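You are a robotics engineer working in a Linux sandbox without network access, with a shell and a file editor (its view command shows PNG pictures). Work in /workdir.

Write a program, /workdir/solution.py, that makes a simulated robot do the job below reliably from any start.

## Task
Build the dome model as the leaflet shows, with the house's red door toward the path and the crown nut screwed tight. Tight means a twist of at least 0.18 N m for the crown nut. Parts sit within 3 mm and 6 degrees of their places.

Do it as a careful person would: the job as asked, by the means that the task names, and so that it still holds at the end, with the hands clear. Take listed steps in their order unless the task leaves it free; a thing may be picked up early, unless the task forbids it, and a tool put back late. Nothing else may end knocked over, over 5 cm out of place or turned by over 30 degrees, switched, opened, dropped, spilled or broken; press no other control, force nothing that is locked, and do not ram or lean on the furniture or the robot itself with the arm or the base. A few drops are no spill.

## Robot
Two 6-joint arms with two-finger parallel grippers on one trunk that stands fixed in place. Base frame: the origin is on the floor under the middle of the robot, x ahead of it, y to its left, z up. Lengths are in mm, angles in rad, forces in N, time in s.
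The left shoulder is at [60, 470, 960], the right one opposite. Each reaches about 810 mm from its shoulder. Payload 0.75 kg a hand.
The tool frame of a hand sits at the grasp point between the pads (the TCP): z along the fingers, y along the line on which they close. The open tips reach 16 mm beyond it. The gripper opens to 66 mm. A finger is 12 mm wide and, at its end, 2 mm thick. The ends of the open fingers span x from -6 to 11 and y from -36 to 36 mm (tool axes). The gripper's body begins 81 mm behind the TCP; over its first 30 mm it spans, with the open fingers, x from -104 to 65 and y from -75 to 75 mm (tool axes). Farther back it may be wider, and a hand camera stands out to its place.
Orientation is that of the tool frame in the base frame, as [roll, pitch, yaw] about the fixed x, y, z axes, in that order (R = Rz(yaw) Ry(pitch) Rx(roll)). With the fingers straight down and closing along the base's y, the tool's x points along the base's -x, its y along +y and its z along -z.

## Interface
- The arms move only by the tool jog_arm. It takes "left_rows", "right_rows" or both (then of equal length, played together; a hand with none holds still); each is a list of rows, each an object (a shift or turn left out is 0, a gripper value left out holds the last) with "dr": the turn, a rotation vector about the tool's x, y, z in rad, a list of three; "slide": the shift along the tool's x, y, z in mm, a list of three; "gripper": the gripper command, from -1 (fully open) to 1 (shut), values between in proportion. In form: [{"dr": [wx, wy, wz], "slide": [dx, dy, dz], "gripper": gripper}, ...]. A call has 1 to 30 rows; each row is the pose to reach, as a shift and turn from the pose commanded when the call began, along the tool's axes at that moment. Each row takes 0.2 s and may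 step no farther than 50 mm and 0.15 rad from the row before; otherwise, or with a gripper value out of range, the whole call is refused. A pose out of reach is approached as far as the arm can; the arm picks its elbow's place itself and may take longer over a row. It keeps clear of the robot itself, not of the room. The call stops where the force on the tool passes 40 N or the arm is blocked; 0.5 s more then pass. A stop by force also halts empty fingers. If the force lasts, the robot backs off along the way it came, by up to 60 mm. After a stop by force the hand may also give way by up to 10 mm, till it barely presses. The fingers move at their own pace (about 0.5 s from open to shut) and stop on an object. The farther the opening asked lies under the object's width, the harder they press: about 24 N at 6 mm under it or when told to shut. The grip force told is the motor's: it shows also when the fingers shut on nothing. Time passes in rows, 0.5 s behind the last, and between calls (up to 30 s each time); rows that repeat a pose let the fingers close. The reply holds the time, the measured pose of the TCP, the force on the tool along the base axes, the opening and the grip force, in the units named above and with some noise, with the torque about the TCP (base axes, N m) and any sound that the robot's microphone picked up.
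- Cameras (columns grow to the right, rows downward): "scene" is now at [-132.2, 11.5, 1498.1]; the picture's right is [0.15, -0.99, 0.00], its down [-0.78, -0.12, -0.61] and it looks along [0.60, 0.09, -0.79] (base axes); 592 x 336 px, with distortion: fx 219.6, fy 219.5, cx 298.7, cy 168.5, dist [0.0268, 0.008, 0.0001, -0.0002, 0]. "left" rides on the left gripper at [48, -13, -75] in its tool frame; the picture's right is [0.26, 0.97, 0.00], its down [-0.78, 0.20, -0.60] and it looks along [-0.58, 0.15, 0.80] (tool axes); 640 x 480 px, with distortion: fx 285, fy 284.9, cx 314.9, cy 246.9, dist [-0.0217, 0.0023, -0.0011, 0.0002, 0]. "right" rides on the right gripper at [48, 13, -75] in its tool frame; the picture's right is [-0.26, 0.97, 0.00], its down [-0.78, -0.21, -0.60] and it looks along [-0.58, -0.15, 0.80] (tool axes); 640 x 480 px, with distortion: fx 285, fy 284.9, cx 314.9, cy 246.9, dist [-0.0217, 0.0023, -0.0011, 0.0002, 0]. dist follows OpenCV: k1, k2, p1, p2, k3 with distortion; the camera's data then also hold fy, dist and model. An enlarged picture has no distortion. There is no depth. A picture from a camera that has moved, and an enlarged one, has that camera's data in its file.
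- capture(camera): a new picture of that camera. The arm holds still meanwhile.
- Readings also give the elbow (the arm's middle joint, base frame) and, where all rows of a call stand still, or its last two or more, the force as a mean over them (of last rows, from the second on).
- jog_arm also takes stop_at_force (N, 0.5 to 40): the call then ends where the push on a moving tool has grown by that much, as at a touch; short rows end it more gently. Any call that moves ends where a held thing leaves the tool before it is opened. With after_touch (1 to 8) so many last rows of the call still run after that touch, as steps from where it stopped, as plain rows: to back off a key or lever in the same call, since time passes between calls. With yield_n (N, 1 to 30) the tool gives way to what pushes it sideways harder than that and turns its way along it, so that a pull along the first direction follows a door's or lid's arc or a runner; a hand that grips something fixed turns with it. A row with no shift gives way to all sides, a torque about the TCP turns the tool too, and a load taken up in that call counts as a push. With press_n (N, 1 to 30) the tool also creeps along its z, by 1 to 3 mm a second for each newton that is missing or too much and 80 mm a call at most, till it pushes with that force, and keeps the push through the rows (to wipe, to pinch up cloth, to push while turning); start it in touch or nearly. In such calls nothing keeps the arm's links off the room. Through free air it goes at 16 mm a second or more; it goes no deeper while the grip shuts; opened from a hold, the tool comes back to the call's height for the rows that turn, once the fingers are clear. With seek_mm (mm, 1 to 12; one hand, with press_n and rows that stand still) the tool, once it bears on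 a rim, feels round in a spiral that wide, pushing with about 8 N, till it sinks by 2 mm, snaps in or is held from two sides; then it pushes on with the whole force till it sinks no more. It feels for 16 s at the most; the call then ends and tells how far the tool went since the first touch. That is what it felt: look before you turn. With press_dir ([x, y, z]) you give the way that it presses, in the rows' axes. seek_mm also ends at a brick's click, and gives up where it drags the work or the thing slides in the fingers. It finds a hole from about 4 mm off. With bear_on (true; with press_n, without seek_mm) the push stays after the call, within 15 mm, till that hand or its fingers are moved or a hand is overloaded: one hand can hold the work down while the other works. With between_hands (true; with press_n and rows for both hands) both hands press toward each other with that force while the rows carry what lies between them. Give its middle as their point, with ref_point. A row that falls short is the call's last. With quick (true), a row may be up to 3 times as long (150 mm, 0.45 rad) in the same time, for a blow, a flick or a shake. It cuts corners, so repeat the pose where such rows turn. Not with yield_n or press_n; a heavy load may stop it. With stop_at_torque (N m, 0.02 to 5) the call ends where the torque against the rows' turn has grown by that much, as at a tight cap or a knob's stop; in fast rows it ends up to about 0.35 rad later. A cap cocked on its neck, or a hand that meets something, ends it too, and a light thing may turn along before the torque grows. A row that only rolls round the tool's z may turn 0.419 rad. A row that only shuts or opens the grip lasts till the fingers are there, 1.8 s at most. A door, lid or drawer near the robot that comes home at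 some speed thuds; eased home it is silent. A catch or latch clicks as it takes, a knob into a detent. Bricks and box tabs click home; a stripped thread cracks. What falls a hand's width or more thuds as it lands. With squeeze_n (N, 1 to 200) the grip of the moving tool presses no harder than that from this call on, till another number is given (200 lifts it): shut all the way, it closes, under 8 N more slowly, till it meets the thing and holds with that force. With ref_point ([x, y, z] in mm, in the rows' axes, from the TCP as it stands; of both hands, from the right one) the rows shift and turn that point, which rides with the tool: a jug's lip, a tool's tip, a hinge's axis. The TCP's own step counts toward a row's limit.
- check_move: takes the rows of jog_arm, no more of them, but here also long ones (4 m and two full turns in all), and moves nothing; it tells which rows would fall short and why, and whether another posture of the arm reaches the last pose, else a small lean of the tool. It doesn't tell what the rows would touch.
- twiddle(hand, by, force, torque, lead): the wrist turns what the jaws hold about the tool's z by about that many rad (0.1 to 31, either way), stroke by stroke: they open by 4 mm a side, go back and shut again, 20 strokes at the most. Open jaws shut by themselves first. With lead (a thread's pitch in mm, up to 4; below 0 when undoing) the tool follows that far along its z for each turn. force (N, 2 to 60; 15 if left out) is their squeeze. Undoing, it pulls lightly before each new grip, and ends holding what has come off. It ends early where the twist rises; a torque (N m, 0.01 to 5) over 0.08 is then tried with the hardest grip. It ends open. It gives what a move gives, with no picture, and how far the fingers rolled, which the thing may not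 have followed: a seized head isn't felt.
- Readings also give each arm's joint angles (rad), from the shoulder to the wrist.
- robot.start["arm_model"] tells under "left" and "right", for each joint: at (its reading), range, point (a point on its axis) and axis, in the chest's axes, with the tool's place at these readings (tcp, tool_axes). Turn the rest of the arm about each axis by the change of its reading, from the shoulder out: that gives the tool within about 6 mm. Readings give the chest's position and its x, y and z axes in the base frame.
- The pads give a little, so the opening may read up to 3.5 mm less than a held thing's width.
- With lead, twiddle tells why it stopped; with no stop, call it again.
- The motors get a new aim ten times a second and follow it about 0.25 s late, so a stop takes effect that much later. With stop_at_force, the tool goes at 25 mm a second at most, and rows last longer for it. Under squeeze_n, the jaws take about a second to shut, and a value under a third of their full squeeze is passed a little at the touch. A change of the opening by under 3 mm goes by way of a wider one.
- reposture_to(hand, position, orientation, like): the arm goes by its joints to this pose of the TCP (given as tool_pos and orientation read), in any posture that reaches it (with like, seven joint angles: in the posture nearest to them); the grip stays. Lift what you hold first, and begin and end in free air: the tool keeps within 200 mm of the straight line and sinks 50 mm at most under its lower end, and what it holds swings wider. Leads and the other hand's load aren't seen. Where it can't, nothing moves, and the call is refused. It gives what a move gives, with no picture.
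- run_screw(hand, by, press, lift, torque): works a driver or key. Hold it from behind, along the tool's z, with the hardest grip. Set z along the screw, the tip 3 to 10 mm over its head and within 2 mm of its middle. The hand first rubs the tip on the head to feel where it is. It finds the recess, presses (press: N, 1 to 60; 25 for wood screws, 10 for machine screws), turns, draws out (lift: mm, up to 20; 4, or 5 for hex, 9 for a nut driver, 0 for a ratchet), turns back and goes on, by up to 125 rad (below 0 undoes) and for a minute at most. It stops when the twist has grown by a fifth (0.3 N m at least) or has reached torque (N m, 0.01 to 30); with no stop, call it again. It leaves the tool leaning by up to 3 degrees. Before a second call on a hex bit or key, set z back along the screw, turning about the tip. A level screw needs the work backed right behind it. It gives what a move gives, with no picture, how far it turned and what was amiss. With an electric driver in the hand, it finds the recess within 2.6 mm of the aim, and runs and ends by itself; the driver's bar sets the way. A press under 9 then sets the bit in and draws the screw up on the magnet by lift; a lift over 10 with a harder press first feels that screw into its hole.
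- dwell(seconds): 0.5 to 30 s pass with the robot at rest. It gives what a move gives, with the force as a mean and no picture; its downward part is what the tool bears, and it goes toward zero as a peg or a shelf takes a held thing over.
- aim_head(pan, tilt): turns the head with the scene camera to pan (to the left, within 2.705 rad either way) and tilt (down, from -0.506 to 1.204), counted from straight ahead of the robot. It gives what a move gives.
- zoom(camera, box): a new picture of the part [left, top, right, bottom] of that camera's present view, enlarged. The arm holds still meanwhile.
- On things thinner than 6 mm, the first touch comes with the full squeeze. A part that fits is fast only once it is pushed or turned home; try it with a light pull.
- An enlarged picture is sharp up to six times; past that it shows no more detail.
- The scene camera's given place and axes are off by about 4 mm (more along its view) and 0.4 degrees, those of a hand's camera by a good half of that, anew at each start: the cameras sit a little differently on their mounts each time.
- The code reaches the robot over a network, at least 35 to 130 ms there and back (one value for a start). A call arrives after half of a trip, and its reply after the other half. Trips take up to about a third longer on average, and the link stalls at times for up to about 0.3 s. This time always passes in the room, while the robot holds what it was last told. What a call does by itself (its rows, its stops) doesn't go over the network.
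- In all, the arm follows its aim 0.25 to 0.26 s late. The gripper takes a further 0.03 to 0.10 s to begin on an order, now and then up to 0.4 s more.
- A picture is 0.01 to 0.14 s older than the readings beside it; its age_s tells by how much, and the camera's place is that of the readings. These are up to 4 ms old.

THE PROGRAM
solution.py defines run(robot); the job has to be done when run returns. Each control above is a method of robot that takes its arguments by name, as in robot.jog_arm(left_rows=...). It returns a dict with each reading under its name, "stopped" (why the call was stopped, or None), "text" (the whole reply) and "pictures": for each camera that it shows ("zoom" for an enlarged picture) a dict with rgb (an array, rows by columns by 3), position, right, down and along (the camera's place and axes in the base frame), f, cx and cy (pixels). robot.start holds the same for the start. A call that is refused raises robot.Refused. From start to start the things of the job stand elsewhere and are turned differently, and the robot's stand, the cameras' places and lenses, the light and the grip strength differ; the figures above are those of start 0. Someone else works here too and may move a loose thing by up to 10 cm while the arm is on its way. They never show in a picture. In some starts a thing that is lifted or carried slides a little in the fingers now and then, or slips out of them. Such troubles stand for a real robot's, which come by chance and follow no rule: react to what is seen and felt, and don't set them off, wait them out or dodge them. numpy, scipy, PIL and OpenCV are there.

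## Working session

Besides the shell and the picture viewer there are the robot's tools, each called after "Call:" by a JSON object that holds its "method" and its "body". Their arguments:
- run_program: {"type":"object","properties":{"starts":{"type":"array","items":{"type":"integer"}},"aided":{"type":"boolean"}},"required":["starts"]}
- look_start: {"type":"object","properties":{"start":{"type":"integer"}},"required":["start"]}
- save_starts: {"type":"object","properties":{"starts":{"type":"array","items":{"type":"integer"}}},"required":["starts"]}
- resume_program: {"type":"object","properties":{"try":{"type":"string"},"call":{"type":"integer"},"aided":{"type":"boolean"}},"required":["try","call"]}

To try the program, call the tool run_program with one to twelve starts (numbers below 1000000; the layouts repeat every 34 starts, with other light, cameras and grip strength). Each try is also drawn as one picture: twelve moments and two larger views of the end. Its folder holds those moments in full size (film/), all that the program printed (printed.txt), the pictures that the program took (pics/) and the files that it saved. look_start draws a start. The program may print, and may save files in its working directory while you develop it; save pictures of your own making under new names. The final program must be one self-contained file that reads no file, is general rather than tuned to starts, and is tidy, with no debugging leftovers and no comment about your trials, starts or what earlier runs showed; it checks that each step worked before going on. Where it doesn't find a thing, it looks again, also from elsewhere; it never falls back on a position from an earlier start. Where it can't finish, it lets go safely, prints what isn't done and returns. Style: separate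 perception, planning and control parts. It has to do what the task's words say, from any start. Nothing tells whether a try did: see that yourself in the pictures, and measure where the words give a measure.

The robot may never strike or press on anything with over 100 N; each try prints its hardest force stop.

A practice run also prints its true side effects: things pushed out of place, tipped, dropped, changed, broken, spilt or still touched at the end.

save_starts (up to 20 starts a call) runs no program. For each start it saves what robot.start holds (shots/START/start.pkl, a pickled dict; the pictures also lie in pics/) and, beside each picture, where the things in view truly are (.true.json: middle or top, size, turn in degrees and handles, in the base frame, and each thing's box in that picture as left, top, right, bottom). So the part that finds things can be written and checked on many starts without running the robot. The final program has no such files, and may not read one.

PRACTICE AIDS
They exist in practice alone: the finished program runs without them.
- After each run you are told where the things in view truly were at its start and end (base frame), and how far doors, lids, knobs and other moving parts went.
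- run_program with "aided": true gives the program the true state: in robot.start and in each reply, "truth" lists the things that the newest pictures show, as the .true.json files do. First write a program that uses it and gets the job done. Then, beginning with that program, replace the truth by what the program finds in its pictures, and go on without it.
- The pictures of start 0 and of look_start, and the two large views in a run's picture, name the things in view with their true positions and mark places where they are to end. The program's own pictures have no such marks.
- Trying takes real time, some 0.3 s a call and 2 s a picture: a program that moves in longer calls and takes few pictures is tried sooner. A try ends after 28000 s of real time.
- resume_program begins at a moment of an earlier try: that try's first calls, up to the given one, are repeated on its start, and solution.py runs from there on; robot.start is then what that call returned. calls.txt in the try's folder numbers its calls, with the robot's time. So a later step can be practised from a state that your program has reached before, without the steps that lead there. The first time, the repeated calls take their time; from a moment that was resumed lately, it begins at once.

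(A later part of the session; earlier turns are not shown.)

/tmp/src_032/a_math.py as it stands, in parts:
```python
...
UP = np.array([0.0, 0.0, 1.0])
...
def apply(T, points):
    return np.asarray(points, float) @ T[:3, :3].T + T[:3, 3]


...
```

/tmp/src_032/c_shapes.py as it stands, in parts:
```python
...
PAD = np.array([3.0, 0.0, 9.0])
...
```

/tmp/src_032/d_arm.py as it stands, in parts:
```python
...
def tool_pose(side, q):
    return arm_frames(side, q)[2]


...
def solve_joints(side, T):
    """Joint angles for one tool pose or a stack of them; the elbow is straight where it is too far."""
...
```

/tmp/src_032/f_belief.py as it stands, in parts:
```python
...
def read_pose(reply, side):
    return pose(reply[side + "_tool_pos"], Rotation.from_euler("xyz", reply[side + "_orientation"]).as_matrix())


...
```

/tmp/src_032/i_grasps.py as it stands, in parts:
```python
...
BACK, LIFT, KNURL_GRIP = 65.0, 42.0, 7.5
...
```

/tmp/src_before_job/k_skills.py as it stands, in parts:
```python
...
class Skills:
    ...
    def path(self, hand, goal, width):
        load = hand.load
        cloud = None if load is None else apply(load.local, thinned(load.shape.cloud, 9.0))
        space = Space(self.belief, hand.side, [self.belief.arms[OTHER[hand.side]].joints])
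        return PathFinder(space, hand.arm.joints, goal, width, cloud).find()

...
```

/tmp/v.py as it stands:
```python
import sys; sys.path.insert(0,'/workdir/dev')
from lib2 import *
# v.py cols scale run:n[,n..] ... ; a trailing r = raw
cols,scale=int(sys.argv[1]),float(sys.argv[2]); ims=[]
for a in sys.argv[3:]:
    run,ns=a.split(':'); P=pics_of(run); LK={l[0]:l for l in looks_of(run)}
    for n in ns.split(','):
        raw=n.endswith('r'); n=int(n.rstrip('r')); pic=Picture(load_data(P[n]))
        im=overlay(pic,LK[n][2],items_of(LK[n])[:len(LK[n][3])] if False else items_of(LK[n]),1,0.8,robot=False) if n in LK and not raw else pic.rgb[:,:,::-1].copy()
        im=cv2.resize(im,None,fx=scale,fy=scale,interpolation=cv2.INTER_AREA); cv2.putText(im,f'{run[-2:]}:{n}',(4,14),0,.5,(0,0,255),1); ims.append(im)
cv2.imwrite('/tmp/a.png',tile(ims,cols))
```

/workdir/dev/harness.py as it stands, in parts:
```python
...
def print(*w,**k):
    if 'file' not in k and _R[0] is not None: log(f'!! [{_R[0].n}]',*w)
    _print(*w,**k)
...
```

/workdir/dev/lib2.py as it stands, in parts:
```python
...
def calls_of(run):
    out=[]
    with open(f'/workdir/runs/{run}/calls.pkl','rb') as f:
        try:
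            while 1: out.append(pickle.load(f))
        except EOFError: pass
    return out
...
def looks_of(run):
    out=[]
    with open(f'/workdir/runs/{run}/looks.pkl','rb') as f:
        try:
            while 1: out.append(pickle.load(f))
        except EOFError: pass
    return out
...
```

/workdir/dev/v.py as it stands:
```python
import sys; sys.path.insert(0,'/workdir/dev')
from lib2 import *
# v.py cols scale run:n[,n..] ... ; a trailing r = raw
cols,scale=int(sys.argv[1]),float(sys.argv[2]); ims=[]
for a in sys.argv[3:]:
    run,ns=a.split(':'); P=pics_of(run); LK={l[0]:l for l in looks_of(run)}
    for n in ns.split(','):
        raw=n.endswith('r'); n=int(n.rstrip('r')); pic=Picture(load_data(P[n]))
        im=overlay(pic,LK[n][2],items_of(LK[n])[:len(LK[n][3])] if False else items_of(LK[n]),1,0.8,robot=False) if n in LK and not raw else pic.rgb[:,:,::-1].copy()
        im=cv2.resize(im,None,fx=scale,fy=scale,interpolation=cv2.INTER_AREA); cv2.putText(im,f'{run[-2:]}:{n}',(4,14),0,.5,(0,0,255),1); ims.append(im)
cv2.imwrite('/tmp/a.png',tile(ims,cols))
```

```bash
cd /workdir; python3 dev/v.py 3 0.8 032_start15:62,69,70,89,90,90r; grep "look" runs/032_start15/log.txt | sed -n '/\[5[0-9]\]/,/\[9[0-9]\]/p' | cut -c1-120; grep -A1 "placed house" runs/032_start15/log.txt;  cat > /tmp/t9.py <<'P'
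import sys; sys.path.insert(0,'/workdir/dev')
from lib2 import *
for run,n0,n1,n2,s in (('032_start15',866,866,874,'right'),('032_start17',596,596,607,'right')):
    C={c[0]:c for c in calls_of(run)}; LK={l[0]:l for l in looks_of(run)}; n0=max(k for k in LK if k<=n0); l=LK[n0]
    nut=[T for k,T,q in l[3] if k=='nut'][0]
    prev=[C[k][3] for k in range(n0+1) if k in C and 'left_width' in C[k][3]][-1]
    err=l[4][s][0]-solve_joints(s,read_pose(prev,s))
    for n in range(n1-7,n2):
        if s+'_rows' in C[n][2] or C[n][1]=='reposture_to':
            r=C[n][3]; q=solve_joints(s,read_pose(r,s)); T=tool_pose(s,q+err)
            print(n,C[n][1],len(C[n][2].get(s+'_rows',[])),(apply(T,PAD)-nut[:3,3]-KNURL_GRIP*UP).round(1),r[s+'_contact_force'],r[s+'_width'],q.round(2),r['stopped'])
P
python3 /tmp/t9.py
```

```text
   [52] look right: house:0.78/68 nut:0.54/12
   [53] look right: house:0.50/156
   [55] look right: house:0.82/49
   [58] look right: house:0.82/110
   [62] look right: house:0.75/95
   [64] look right: base:0.81/290 house:0.73/94
   [67] look left: base:0.67/293 rack:0.75/173 house:0.64/54 rib:0.84/40 rib:0.87/38 rib:0.85/36 rib:0.84/31 rib:0.79/29
   [69] look right: base:0.77/297 house:0.72/95
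   [70] look left: base:0.61/293 house:0.58/241
   [77] look right: base:0.78/285 house:0.72/95
   [78] look left: base:0.65/314 house:0.55/180
   [81] look right: base:0.79/288 house:0.73/95
   [82] look left: base:0.66/315 house:0.56/179
   [85] look right: base:0.79/287 house:0.72/95
   [86] look left: base:0.67/312 house:0.51/180
   [89] look right: base:0.80/283 house:0.71/95
   [90] look left: base:0.68/312 house:0.51/184
   placed house [ 0.18  0.18  0.11 -0.29 -0.06 -0.  ] misfit 0.11
   [306] look scene: house:0.75/65
859 jog_arm 30 [-2.3  1.3  6.5] [-6.1, -8.3, 0.4] 34.5 [ 0.88  0.68  1.17 -0.6   0.88  1.23] None
860 jog_arm 12 [-2.6  1.1  6.6] [-7.2, -9.8, 0.0] 34.5 [ 0.93  0.89  0.78 -0.64  1.29  1.48] None
862 jog_arm 22 [ 0.2  0.1 28.8] [-9.3, -5.9, -1.8] 41.5 [ 0.55  0.7   1.06  0.71  1.01 -1.12] None
863 jog_arm 11 [0.2 0.5 9.2] [3.8, 1.7, 2.9] 41.5 [ 0.51  0.92  0.71  0.74  1.34 -1.34] None
864 jog_arm 30 [-2.1  1.3  8.1] [-6.4, -6.8, 1.4] 25.0 [ 0.88  0.68  1.17 -0.6   0.87  1.23] None
865 jog_arm 12 [-2.3  1.5  7.3] [-7.7, -10.7, 0.0] 24.8 [ 0.93  0.89  0.77 -0.64  1.3   1.49] None
867 jog_arm 22 [-0.4  0.2 28.1] [-10.1, -5.2, -1.3] 40.8 [ 0.55  0.71  1.05  0.71  1.02 -1.12] None
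868 jog_arm 11 [-2.   0.8  7.6] [4.1, 2.1, 2.7] 40.8 [ 0.52  0.92  0.73  0.75  1.33 -1.34] None
869 jog_arm 30 [ 10.  -13.6   6.8] [-6.7, -12.3, 1.3] 0.0 [ 0.85  0.68  1.17 -0.6   0.88  1.22] None
870 jog_arm 12 [  8.9 -13.    7.5] [-11.6, -17.1, 0.6] 0.0 [ 0.9   0.9   0.76 -0.65  1.31  1.48] None
871 jog_arm 1 [ 5.7 -7.2  8.6] [-2.0, -4.3, 2.6] 5.5 [ 0.91  0.9   0.75 -0.64  1.31  1.48] None
872 jog_arm 7 [-29.3   3.3  58.4] [5.4, 6.2, -2.7] 6.0 [ 0.98  0.82  0.74 -0.64  1.43  1.49] None
590 jog_arm 18 [ 0.5  1.  47.3] [-4.2, -5.0, 0.0] 41.1 [ 0.94  0.96  0.48 -0.66  1.49  1.23] None
595 jog_arm 3 [-0.8  1.  26.5] [11.0, 15.7, 0.8] 41.1 [ 0.94  0.93  0.59 -0.66  1.42  1.27] None
598 jog_arm 26 [-0.1  0.4 27.7] [-9.3, -6.3, -1.1] 41.1 [ 0.6   0.81  0.82  0.45  1.23 -1.03] None
599 jog_arm 10 [ 0.5  0.9 18.7] [10.5, 6.5, 1.0] 41.1 [ 0.59  0.93  0.64  0.48  1.38 -1.18] None
600 jog_arm 2 [-0.4  0.3  8.6] [5.6, 3.3, -0.4] 41.1 [ 0.59  0.92  0.68  0.49  1.35 -1.2 ] None
601 jog_arm 29 [  6.8 -11.   10.6] [-12.1, -7.2, -0.9] 0.0 [ 0.57  0.89  0.73  0.47  1.32 -1.15] stopped in row 6 (right hand): the held thing left the tool; the commanded pose is now the measured one
602 jog_arm 24 [ 6.5 -9.5  8.5] [-9.6, -14.0, 0.0] 0.0 [ 0.91  0.87  0.77 -0.66  1.28  1.25] None
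603 jog_arm 6 [ 7.  -9.3  9.2] [-11.3, -16.6, -0.8] 0.0 [ 0.92  0.94  0.64 -0.67  1.38  1.29] None
604 jog_arm 1 [  7.6 -10.2  10. ] [-3.4, -6.1, 4.1] 4.4 [ 0.92  0.94  0.64 -0.68  1.38  1.3 ] None
605 jog_arm 7 [-28.4   1.7  67.2] [1.3, 1.2, -3.0] 6.0 [ 0.98  0.85  0.62 -0.68  1.5   1.28] None
```

View /tmp/a.png

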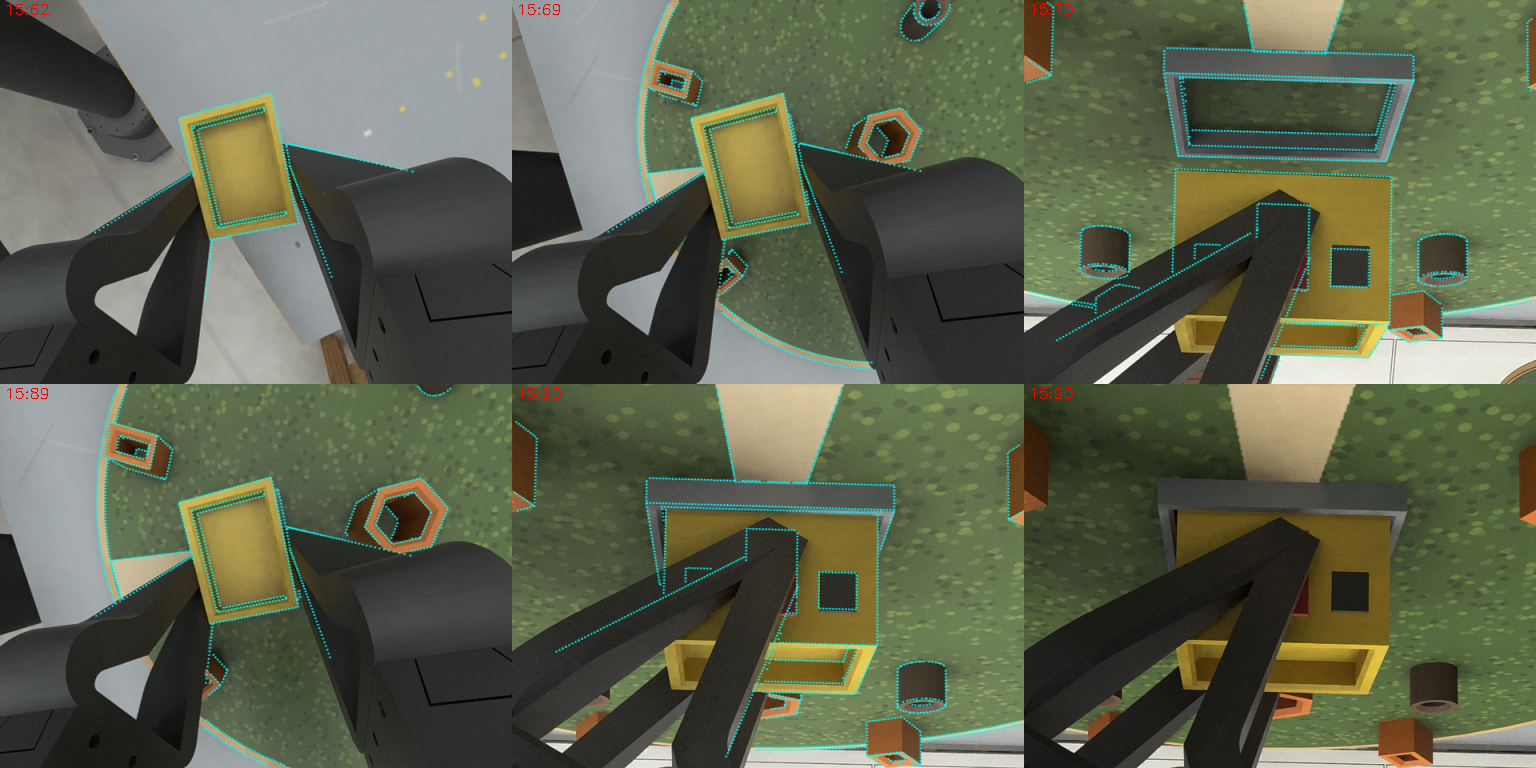

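```bash
cd /workdir; ls; wc -l src/*; cat dev/mk.sh; cat src/o_job.py
```

```text
__pycache__
dev
ex
pics
runs
shots
solution.py
src
start0
   136 src/a_math.py
   127 src/b_mesh.py
   156 src/c_shapes.py
    82 src/d_arm.py
   257 src/e_view.py
   424 src/f_belief.py
   209 src/g_find.py
    93 src/h_places.py
   213 src/h_space.py
   359 src/i_grasps.py
    47 src/i_swing.py
    45 src/i_views.py
   206 src/j_motion.py
   170 src/k_skills.py
   121 src/l_insert.py
   130 src/m_screw.py
   157 src/n_survey.py
   182 src/o_job.py
  3114 total
#!/bin/bash
# usage: mk.sh experiment.py  -> solution.py = src + experiment
cd /workdir; python3 - "$@" <<'P'
import sys,glob
parts=[open(f).read().rstrip('\n')+'\n' for f in sorted(glob.glob('src/*.py'))+sys.argv[1:]]
open('solution.py','w').write('\n\n'.join(parts))
P
python3 -m py_compile solution.py && wc -l solution.py
# =============================================================================
# Control: the job
# =============================================================================

class Job:
    """Works through the leaflet; after a setback it takes stock and goes on from what it finds."""

    PATIENCE = 7

    def __init__(self, robot):
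        reply = robot.dwell(seconds=1.5)
        lenses = {side: Picture(robot.capture(camera=side)["pictures"][side]).balance() for side in SIDES}
        self.belief = Belief(reply, lenses)
        for side, arm in self.belief.arms.items():
            Fit(self.belief, side, lenses[side]).run([Finger(arm, sign) for sign in (1, -1)])
        link = Link(robot, self.belief, reply)
        self.eyes = Eyes(link, lenses)
        self.skills = Skills(link, self.eyes)
        self.survey = Survey(self.skills)
        self.places, self.filled, self.tight = leaflet(self.belief), {}, False
        self.part, self.failed = None, {thing: [] for thing in self.belief.kit}

    def begin(self):
        """Takes the arms out of the way and finds the things."""
        for side, hand in self.skills.hands.items():
            hand.regain_aim()
            hand.play(eased([hand.arm.joints, hand.arm.joints - 0.1 * np.eye(6)[1], rest_joints(side)]))
        self.survey.find_base()
        self.survey.find_missing()

    def holder(self, thing):
        return next((hand for hand in self.skills.hands.values() if hand.load is thing), None)

    def review(self):
        """Brings the list of filled places up to date with what has been seen."""
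        for place in self.places:
            thing = self.filled.pop(place, None)
            covered = any(other.shape in COVERS.get(place.shape, ()) for other in self.filled)
            for other in self.belief.all_of(place.shape):
                limit = 0.75 if other is not thing else 1.5 if covered else 0.95
                if other.known and place.parent.known and not self.holder(other) and place.misfit(other) < limit:
                    self.filled[place] = other
                    if other.parent is not place.parent:
                        self.belief.attach(other, place.parent)

    def next_place(self):
        """The first empty place; a part that is already in a hand goes first."""
        empty = [place for place in self.places if place not in self.filled]
        held = [hand.load.shape for hand in self.skills.hands.values() if hand.load is not None]
        return min(empty, key=lambda place: place.shape not in held, default=None)

    def choose_part(self, place):
        """The part for a place: one in a hand, in its way, or astray, before those that wait; from right to left."""
        spare = [thing for thing in self.belief.all_of(place.shape) if thing.known and thing not in self.filled.values()]
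        if not spare or not place.parent.known:
            raise Setback(f"a part for the {place.name} was not found")
        return min(spare, key=lambda thing: (not self.holder(thing), norm(place.offset(thing)[:3, 3]) > 30,
                                             thing not in self.survey.haunts, thing.pose[1, 3]))

    def fill(self, place):
        """Takes a part to a place, from hand to hand if need be."""
        skills, thing = self.skills, self.choose_part(place)
        self.part = thing
        origin = self.survey.haunts.get(thing, [(thing.parent, thing.local)])[0]
        self.survey.haunts[thing] = [origin, (place.parent, place.local)]
        for _ in range(7):
            hand, router = self.holder(thing), Router(self.belief, thing, place.aim, self.failed[thing])
            step = router.pick() if hand is None else router.onward(hand.hold)
            if step.kind is None and hand is not None:
                step = router.laying_down(hand.hold)
            if step.kind is None:
                raise Setback(f"there is no way to take the {thing.shape.name} to its place")
            self.failed[thing].append(step.hold or hand.hold)
            if step.kind == "pick":
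                skills.pick_up(thing, step.hold)
            elif step.kind == "hand over":
                skills.hand_over(hand, step.hold, step.at)
            elif step.kind == "set down":
                skills.set_down(hand, step.at)
            else:
                Insertion(skills, hand, place, step.at).run()
                break
            self.failed[thing].pop()
        if thing.shape is HOUSE:
            self.survey.find_door(thing)
        self.review()
        if place not in self.filled:
            raise Setback(f"the {place.name} does not sit right")

    def recover(self):
        """After a setback: gets the hands clear and takes stock."""
        skills, part = self.skills, self.part
        for hand in skills.hands.values():
            if hand.load is not None and hand.arm.width < 2:
                self.belief.lose(hand.load)
        hands = sorted(skills.hands.values(), key=lambda hand: hand.load is not None)
        for hand in hands:
            skills.withdraw(hand)
        for hand in hands:
            skills.rest(hand.side)
        waiting = part is not None and part.known and part.parent in (self.belief.table, self.belief.rack)
        self.survey.take_stock([part] * waiting)
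        self.review()
        if not waiting:
            self.inspect()

    def inspect(self):
        """Measures all parts on the model anew."""
        for place, thing in self.filled.items():
            self.belief.put(thing, place.parent, place.seat(thing), spread(0, (0, 0, 3 * (thing.shape is MAST))))
        self.survey.inspect([thing for thing in self.belief.things if self.belief.base in thing.carriers])
        self.review()

    def work(self):
        """Does the next step; tells whether there was one."""
        place = self.next_place()
        if place is not None and place.shape is NUT:
            self.inspect()
            place = self.next_place()
        if place is not None:
            self.tight = False
            if not self.holder(self.part):
                self.survey.take_stock()
            self.fill(place)
        elif not self.tight:
            self.part = self.filled[self.places[-1]]
            Screwing(self.skills, self.part).run()
            self.tight = True
            self.inspect()
        else:
            return False
        return True

    def run(self):
        """Goes on till the job is done, or till one place has had too many setbacks."""
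        setbacks, begun, shaken = {}, False, False
        while True:
            try:
                if not begun:
                    self.begin()
                elif shaken:
                    self.recover()
                begun, shaken = True, False
                if not self.work():
                    return
            except Setback as setback:
                print("Setback:", setback)
                shaken, place = True, self.next_place()
                setbacks[place] = setbacks.get(place, 0) + 1
                if setbacks[place] > self.PATIENCE:
                    return

    def free_hand(self, hand):
        """Puts down what a hand holds, and takes it clear."""
        self.skills.withdraw(hand)
        if hand.load is not None:
            step = Router(self.belief, hand.load, hand.load.pose).laying_down(hand.hold)
            if step.kind is None:
                raise Setback(f"there is no room for the {hand.load.shape.name}")
            self.skills.set_down(hand, step.at)
        self.skills.rest(hand.side)

    def finish(self):
        """Frees the hands and tells what is not done."""
        for hand in sorted(self.skills.hands.values(), key=lambda hand: hand.load is not None):
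            for _ in range(3):
                try:
                    self.free_hand(hand)
                    break
                except Setback as setback:
                    print("Setback:", setback)
        undone = [place.name for place in self.places if place not in self.filled]
        undone += [] if self.tight else ["tightening the nut"]
        print("Not done: " + ", ".join(undone) if undone else "The model is built and the crown nut is tight.")


def run(robot):
    job = Job(robot)
    try:
        job.run()
    finally:
        job.finish()
```

```bash
cd /workdir; cat src/n_survey.py src/m_screw.py
```

```text
# =============================================================================
# Control: taking stock
# =============================================================================

class Survey:
    """Finds the things: with the scene camera first, with the hands' cameras where that does not do."""

    HEAD_AIMS = ((0.0, 0.85), (0.6, 0.85), (-0.6, 0.85), (0.0, 0.5))
    DISTRICTS = ((-40, 330, 0), (-40, -330, 0))
    SCAN = ((0, 0), (-60, 280), (-60, -280), (-190, 0), (-60, 520), (-60, -520), (140, 150), (140, -150))

    def __init__(self, skills):
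        self.skills, self.eyes, self.belief = skills, skills.eyes, skills.belief
        self.haunts = {}

    def find_base(self):
        """Finds the base, and by its size the height of the table."""
        belief = self.belief
        for pan, tilt in self.HEAD_AIMS:
            self.eyes.aim_head(pan, tilt)
            middle = Search(belief, "scene", self.eyes.take("scene")).turf_middle()
            if middle is not None:
                ray = unit(belief.cameras["scene"].pose[:3, 3] - middle)
                belief.put(belief.table, None, pose(middle - TURF * UP), np.zeros(6))
                belief.loosen(belief.table, spread((0, 0, 30), 0), pose(R=turn_between(UP, ray)))
                if self.try_spot("scene", belief.base, middle):
                    return self.eyes.look("scene", [belief.base], middle, 1.1 * BASE_RADIUS)
        raise Setback("the base was not found")

    def rests(self, thing):
        """The ways in which a thing may rest; it stands upright unless it may have been upset."""
        return rest_poses(thing.shape)[:None if thing in self.skills.upset else 1]

    def try_spot(self, name, thing, spot):
        picture = self.eyes.take(name, spot, 1.2 * thing.shape.radius + 25)
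        guesses = Search(self.belief, name, picture).guesses(thing, spot, self.rests(thing))
        return admit(self.belief, name, picture, thing, guesses)

    def try_haunts(self, name, thing):
        """Looks for a thing in the places that it came from and was going to."""
        for parent, local in self.haunts.get(thing, ()):
            T = parent.pose @ local
            picture = self.eyes.take(name, apply(T, thing.shape.centre), 1.2 * thing.shape.radius + 25)
            if admit(self.belief, name, picture, thing, [(1.0, T)]):
                return True
        return False

    def search(self, name, point=None, radius=None):
        """Looks for all that is missing in one view."""
        picture = self.eyes.look(name, self.belief.things, point, radius).picture
        for thing in self.belief.missing:
            spots = Search(self.belief, name, picture).spots(thing.shape)
            any(self.try_spot(name, thing, spot) for spot in spots[:4])

    def approach(self, targets, preference, **choices):
        """Brings the nearer free hand to where its camera sees some points; gives its side, or None."""
        for side in sorted(SIDES, key=lambda side: norm(targets[0] - SHOULDER[side])):
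            if self.skills.hands[side].load is None and self.skills.watch(side, targets, preference, **choices):
                return side
        return None

    def look_closely(self, thing, preference=lambda ways: np.zeros(len(ways)), **choices):
        targets = apply(thing.pose, thing.shape.cloud[::len(thing.shape.cloud) // 9])
        return self.approach(targets, preference, skip=[thing], **choices)

    def search_haunts(self):
        for thing in self.belief.missing:
            self.try_haunts("scene", thing)

    def search_table(self):
        for point in apply(self.belief.table.pose, self.DISTRICTS):
            if self.belief.missing:
                self.search("scene", point, 260)

    def search_from_above(self, x, y):
        side = self.approach(apply(self.belief.table.pose, [(x, y, 30)]), lambda ways: ways[:, 0],
                             elevations=(55, 70), distances=(330,), skip=self.belief.kit)
        if side is not None:
            self.search(side)

    def find_missing(self):
        """Searches in one way after another; a find that a second look does not bear out stays missing."""
        scans = [functools.partial(self.search_from_above, x, y) for x, y in self.SCAN]
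        for search in (self.search_haunts, self.search_table, *scans):
            sought = self.belief.missing
            if sought:
                search()
            for thing in sought:
                if thing.found and (thing in self.haunts or thing.shape is MAST):
                    self.second_look(thing)
                if thing.found and thing.shape is HOUSE:
                    self.find_door(thing)
        self.skills.upset.update(self.belief.missing)

    def second_look(self, thing):
        """Finds a thing anew with a hand's camera, which tells better how it lies and is turned."""
        side = self.look_closely(thing, elevations=(46, 60))
        if side is not None:
            self.eyes.look(side, [other for other in self.belief.things if other is not thing])
            T, middle = thing.pose, thing.middle
            self.belief.lose(thing)
            picture = self.eyes.take(side, middle, 1.2 * thing.shape.radius + 25)
            guesses = Search(self.belief, side, picture).guesses(thing, middle, self.rests(thing))
            admit(self.belief, side, picture, thing, guesses + [(max(score for score, _ in guesses), T)])

    def find_door(self, house):
        """Makes sure which long side of the house has the door."""
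        side = door_side(self.eyes.look("scene", [house], house.middle, 55), house)
        for sign in (-1, 1):
            name = side == 0 and self.look_closely(house, lambda ways: -3 * sign * ways @ house.pose[:3, 1])
            if name:
                self.eyes.look(name, self.belief.things)
                side = door_side(self.eyes.look(name, [house], house.middle, 55), house)
        if side < 0:
            self.belief.put(house, house.parent, house.local @ pose(R=rot_z(np.pi)), spread((2, 2, 1), (1, 1, 2)))

    def confirm(self, name, thing):
        """Looks closely at a thing where it is believed to be; it is lost if it should show there and does not."""
        for shift in (1, 5):
            self.belief.loosen(thing, spread((shift, shift, 0), (0, 0, shift)), inv(thing.pose) @ pose(thing.middle))
            fit = self.eyes.look(name, [thing], thing.middle, thing.shape.radius + 25)
            if fit.saw(thing, 14) or not fit.showed(thing, 14):
                return
        self.belief.lose(thing)

    def take_stock(self, doubtful=()):
        """Looks whether the loose things are where they were, and finds those that are not."""
        belief = self.belief
        fits = [self.eyes.look("scene", belief.things, point, 260) for point in apply(belief.table.pose, self.DISTRICTS)]
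        for thing in belief.kit:
            loose = thing.parent is belief.table and not any(fit.saw(thing, 10) for fit in fits)
            if thing.known and (loose or thing in doubtful):
                self.confirm("scene", thing)
        if belief.missing:
            for side in SIDES:
                self.skills.rest(side)
            self.find_missing()

    def inspect(self, parts):
        """Measures the parts on the base from two sides; one that should show and does not is lost."""
        belief, skills, names = self.belief, self.skills, []
        middle = apply(belief.base.pose, 80 * UP)
        for side, sign in zip(SIDES, (1, -1)):
            if parts and skills.hands[side].load is None and skills.watch(
                    side, middle[None], lambda ways: -2 * ways @ (-0.6, 0.8 * sign, 0), skip=belief.kit,
                    elevations=(20, 33), distances=(320,)):
                self.eyes.look(side, belief.things)
                names.append(side)
        for scale in (1, 3):
            for thing in parts:
                belief.loosen(thing, scale * spread(0.8, 1.2))
            fits = [self.eyes.look(name, [belief.base, *parts], middle, 150) for name in (names + ["scene"])[:2] if parts]
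            parts = [thing for thing in parts if not any(fit.saw(thing, 10) for fit in fits)
                     and any(fit.showed(thing, 20) for fit in fits)]
        for thing in parts:
            if all(fit.missed(thing, 20) for fit in fits if fit.showed(thing, 20)):
                belief.lose(thing)
# =============================================================================
# Control: screwing the nut tight
# =============================================================================

class Screwing:
    """Runs the nut down the stud stroke by stroke, and tightens it.

    The fingers squeeze so that they slip on the nut well above the twist asked for, but before the model turns along.
    """

    SQUEEZE, TIGHT, GAP = 24, 0.38, 41.0

    def __init__(self, skills, nut):
        self.skills, self.belief, self.nut, self.mast = skills, skills.belief, nut, nut.parent
        self.swing = best_swing(self.belief, nut, apply(self.mast.pose, THREAD_END * UP))
        self.hand, self.watcher, self.turn = skills.hands[self.swing.side], "scene", self.swing.first
        self.frame = {thing: thing.local for thing in self.belief.things if thing.shape in (MAST, RIB)}

    @property
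    def point(self):
        """The underside of the nut, on the axis on which the mast belongs."""
        return np.append(apply(self.belief.base.pose, (TURF + THREAD_END) * UP)[:2], self.nut.pose[2, 3])

    @property
    def thread_left(self):
        """The angle by which the nut is still short of its seat."""
        return (self.nut.local[2, 3] - THREAD_END) / PITCH * 2 * np.pi

    @property
    def twist(self):
        """The twist on the nut, from the share of it that the last joint bears."""
        torque = self.skills.link.reply[self.hand.side + "_ft_torque"]
        return -(self.hand.arm.pose[:3, 2] @ torque) / np.cos(self.swing.lean)

    def tool(self, turn, lift=0.0):
        return self.swing.tools(self.point + lift * UP, [turn])[0]

    def arc(self, end, lift=0.0):
        turns = np.linspace(self.turn, end, int(abs(end - self.turn) / (3 * DEG)) + 2)
        return solve_joints(self.hand.side, self.swing.tools(self.point + lift * UP, turns))

    def measure(self, names):
        """Looks how far down the nut is."""
        belief = self.belief
        self.skills.jolted()
        belief.loosen(self.nut, spread((0.1, 0.1, 0.5), 0.1))
        for thing, local in self.frame.items():
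            sigmas = spread((0.2, 0.2, 0.5), (0.7, 0.7, 3)) if thing is self.mast else spread(0.4, 0.8)
            belief.put(thing, belief.base, local, sigmas)
        dome = [thing for thing in belief.things if thing.shape in (BASE, MAST, RIB, HOOP, NUT)]
        fits = [self.skills.eyes.look(name, dome, self.nut.middle, 110) for name in names]
        return any(fit.saw(self.nut, 14) for fit in fits)

    def get_ready(self):
        skills, swing, hand = self.skills, self.swing, self.hand
        if swing.angle < 20 * DEG:
            raise Setback("no hand can turn the nut")
        tools = np.array([self.tool(turn) for turn in np.linspace(swing.last, swing.first, 5)])
        skills.make_room(hand.side, tools)
        skills.move(hand, solve_joints(hand.side, self.tool(swing.last, 35)), self.GAP)
        self.turn, side = swing.last, OTHER[hand.side]
        if skills.watch(side, apply(self.nut.pose, [2 * UP, 8 * UP]), lambda ways: 2 * ways[:, 2],
                        solve_joints(hand.side, tools), [self.nut, self.mast], elevations=(10, 20, 33)):
            self.watcher = side
        else:
            skills.rest(side)
        for name in (self.watcher, hand.side):
            skills.eyes.look(name, self.belief.things)
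        hand.glide(self.tool(self.turn, 18))
        if not self.measure([hand.side, self.watcher]):
            raise Setback("the nut does not show on the stud")

    def swing_back(self, turn):
        """Opens the fingers, takes them back over the nut and lowers them round it."""
        hand = self.hand
        descent = solve_joints(hand.side, np.array([self.tool(turn, lift) for lift in (18, 12, 7, 3, 0)]))
        hand.play([*eased([hand.arm.joints, *self.arc(turn, 18)]), *descent], wait=True, gripper=finger_command(self.GAP))
        self.turn = turn
        for attempt in range(7):
            miss, ease = apply(hand.arm.pose, PAD) - apply(self.tool(turn), PAD), 1 + 0.1 * attempt
            if -1.7 < miss[2] / ease < 2.7 and norm(miss[:2]) / ease < 2.5:
                return
            if miss[2] > 0 and attempt % 3 < 2:
                hand.carry_on([shifted(hand.arm.pose, -share * miss) for share in (0, 0.4, 0.8)])
            else:
                hand.run_up(self.tool(turn, 18), self.tool(turn, 1))
        raise Setback("the fingers do not get round the nut")

    def stroke(self, angle):
        """Grips the nut and turns it, bearing down lightly."""
        hand, rows = self.hand, eased(self.arc(self.turn - angle), 30)
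        rows = np.concatenate([rows, rows[-1:], rows[-1:]])
        torques = np.array([levers(hand.side, q, self.point) @ (-2.5 * UP) for q in rows])
        self.turn -= angle
        hand.play(rows, learn=False, torques=torques, wait=not hand.gripping, gripper=1, squeeze=self.SQUEEZE)
        if not 20 < hand.arm.width < 39:
            raise Setback("the fingers came off the nut")
        self.nut.local = shifted(self.nut.local, -UP * np.clip(self.thread_left, 0, angle) * PITCH / (2 * np.pi))

    def feel(self):
        """Turns on in small steps; tells whether the nut held against the fingers before the stroke ran out.

        It does where the twist is high, or where it has risen and the knurl's corners force the fingers apart.
        """
        widths, twists = [], []
        while self.turn - self.swing.last > 5 * DEG:
            self.stroke(min(8 * DEG, self.turn - self.swing.last))
            widths.append(self.hand.arm.width)
            twists.append(self.twist)
            if twists[-1] > self.TIGHT or (widths[-1] - min(widths) > 0.9 and np.ptp(twists) > 0.15):
                return True
        return False

    def run(self):
        """Ends when the nut has held against two grips and is seen on its seat."""
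        self.get_ready()
        swing, hand, felt = self.swing, self.hand, 0
        for _ in range(int((self.thread_left + 4 * np.pi) / swing.angle) + 6):
            free = 0 if felt else min(self.thread_left - 0.6 * np.pi, swing.angle)
            self.swing_back(swing.first if free > 0 else min(swing.first, swing.last + 120 * DEG))
            if free > 10 * DEG:
                self.stroke(free)
            felt += self.feel()
            if felt == 2:
                break
            self.measure([self.watcher])
        hand.set_fingers(self.GAP)
        hand.glide(self.tool(self.turn, 35), learn=False)
        if not (self.measure([self.watcher, hand.side]) and self.thread_left < 1.4 * np.pi and felt == 2):
            raise Setback("the nut does not come tight on its seat")
```

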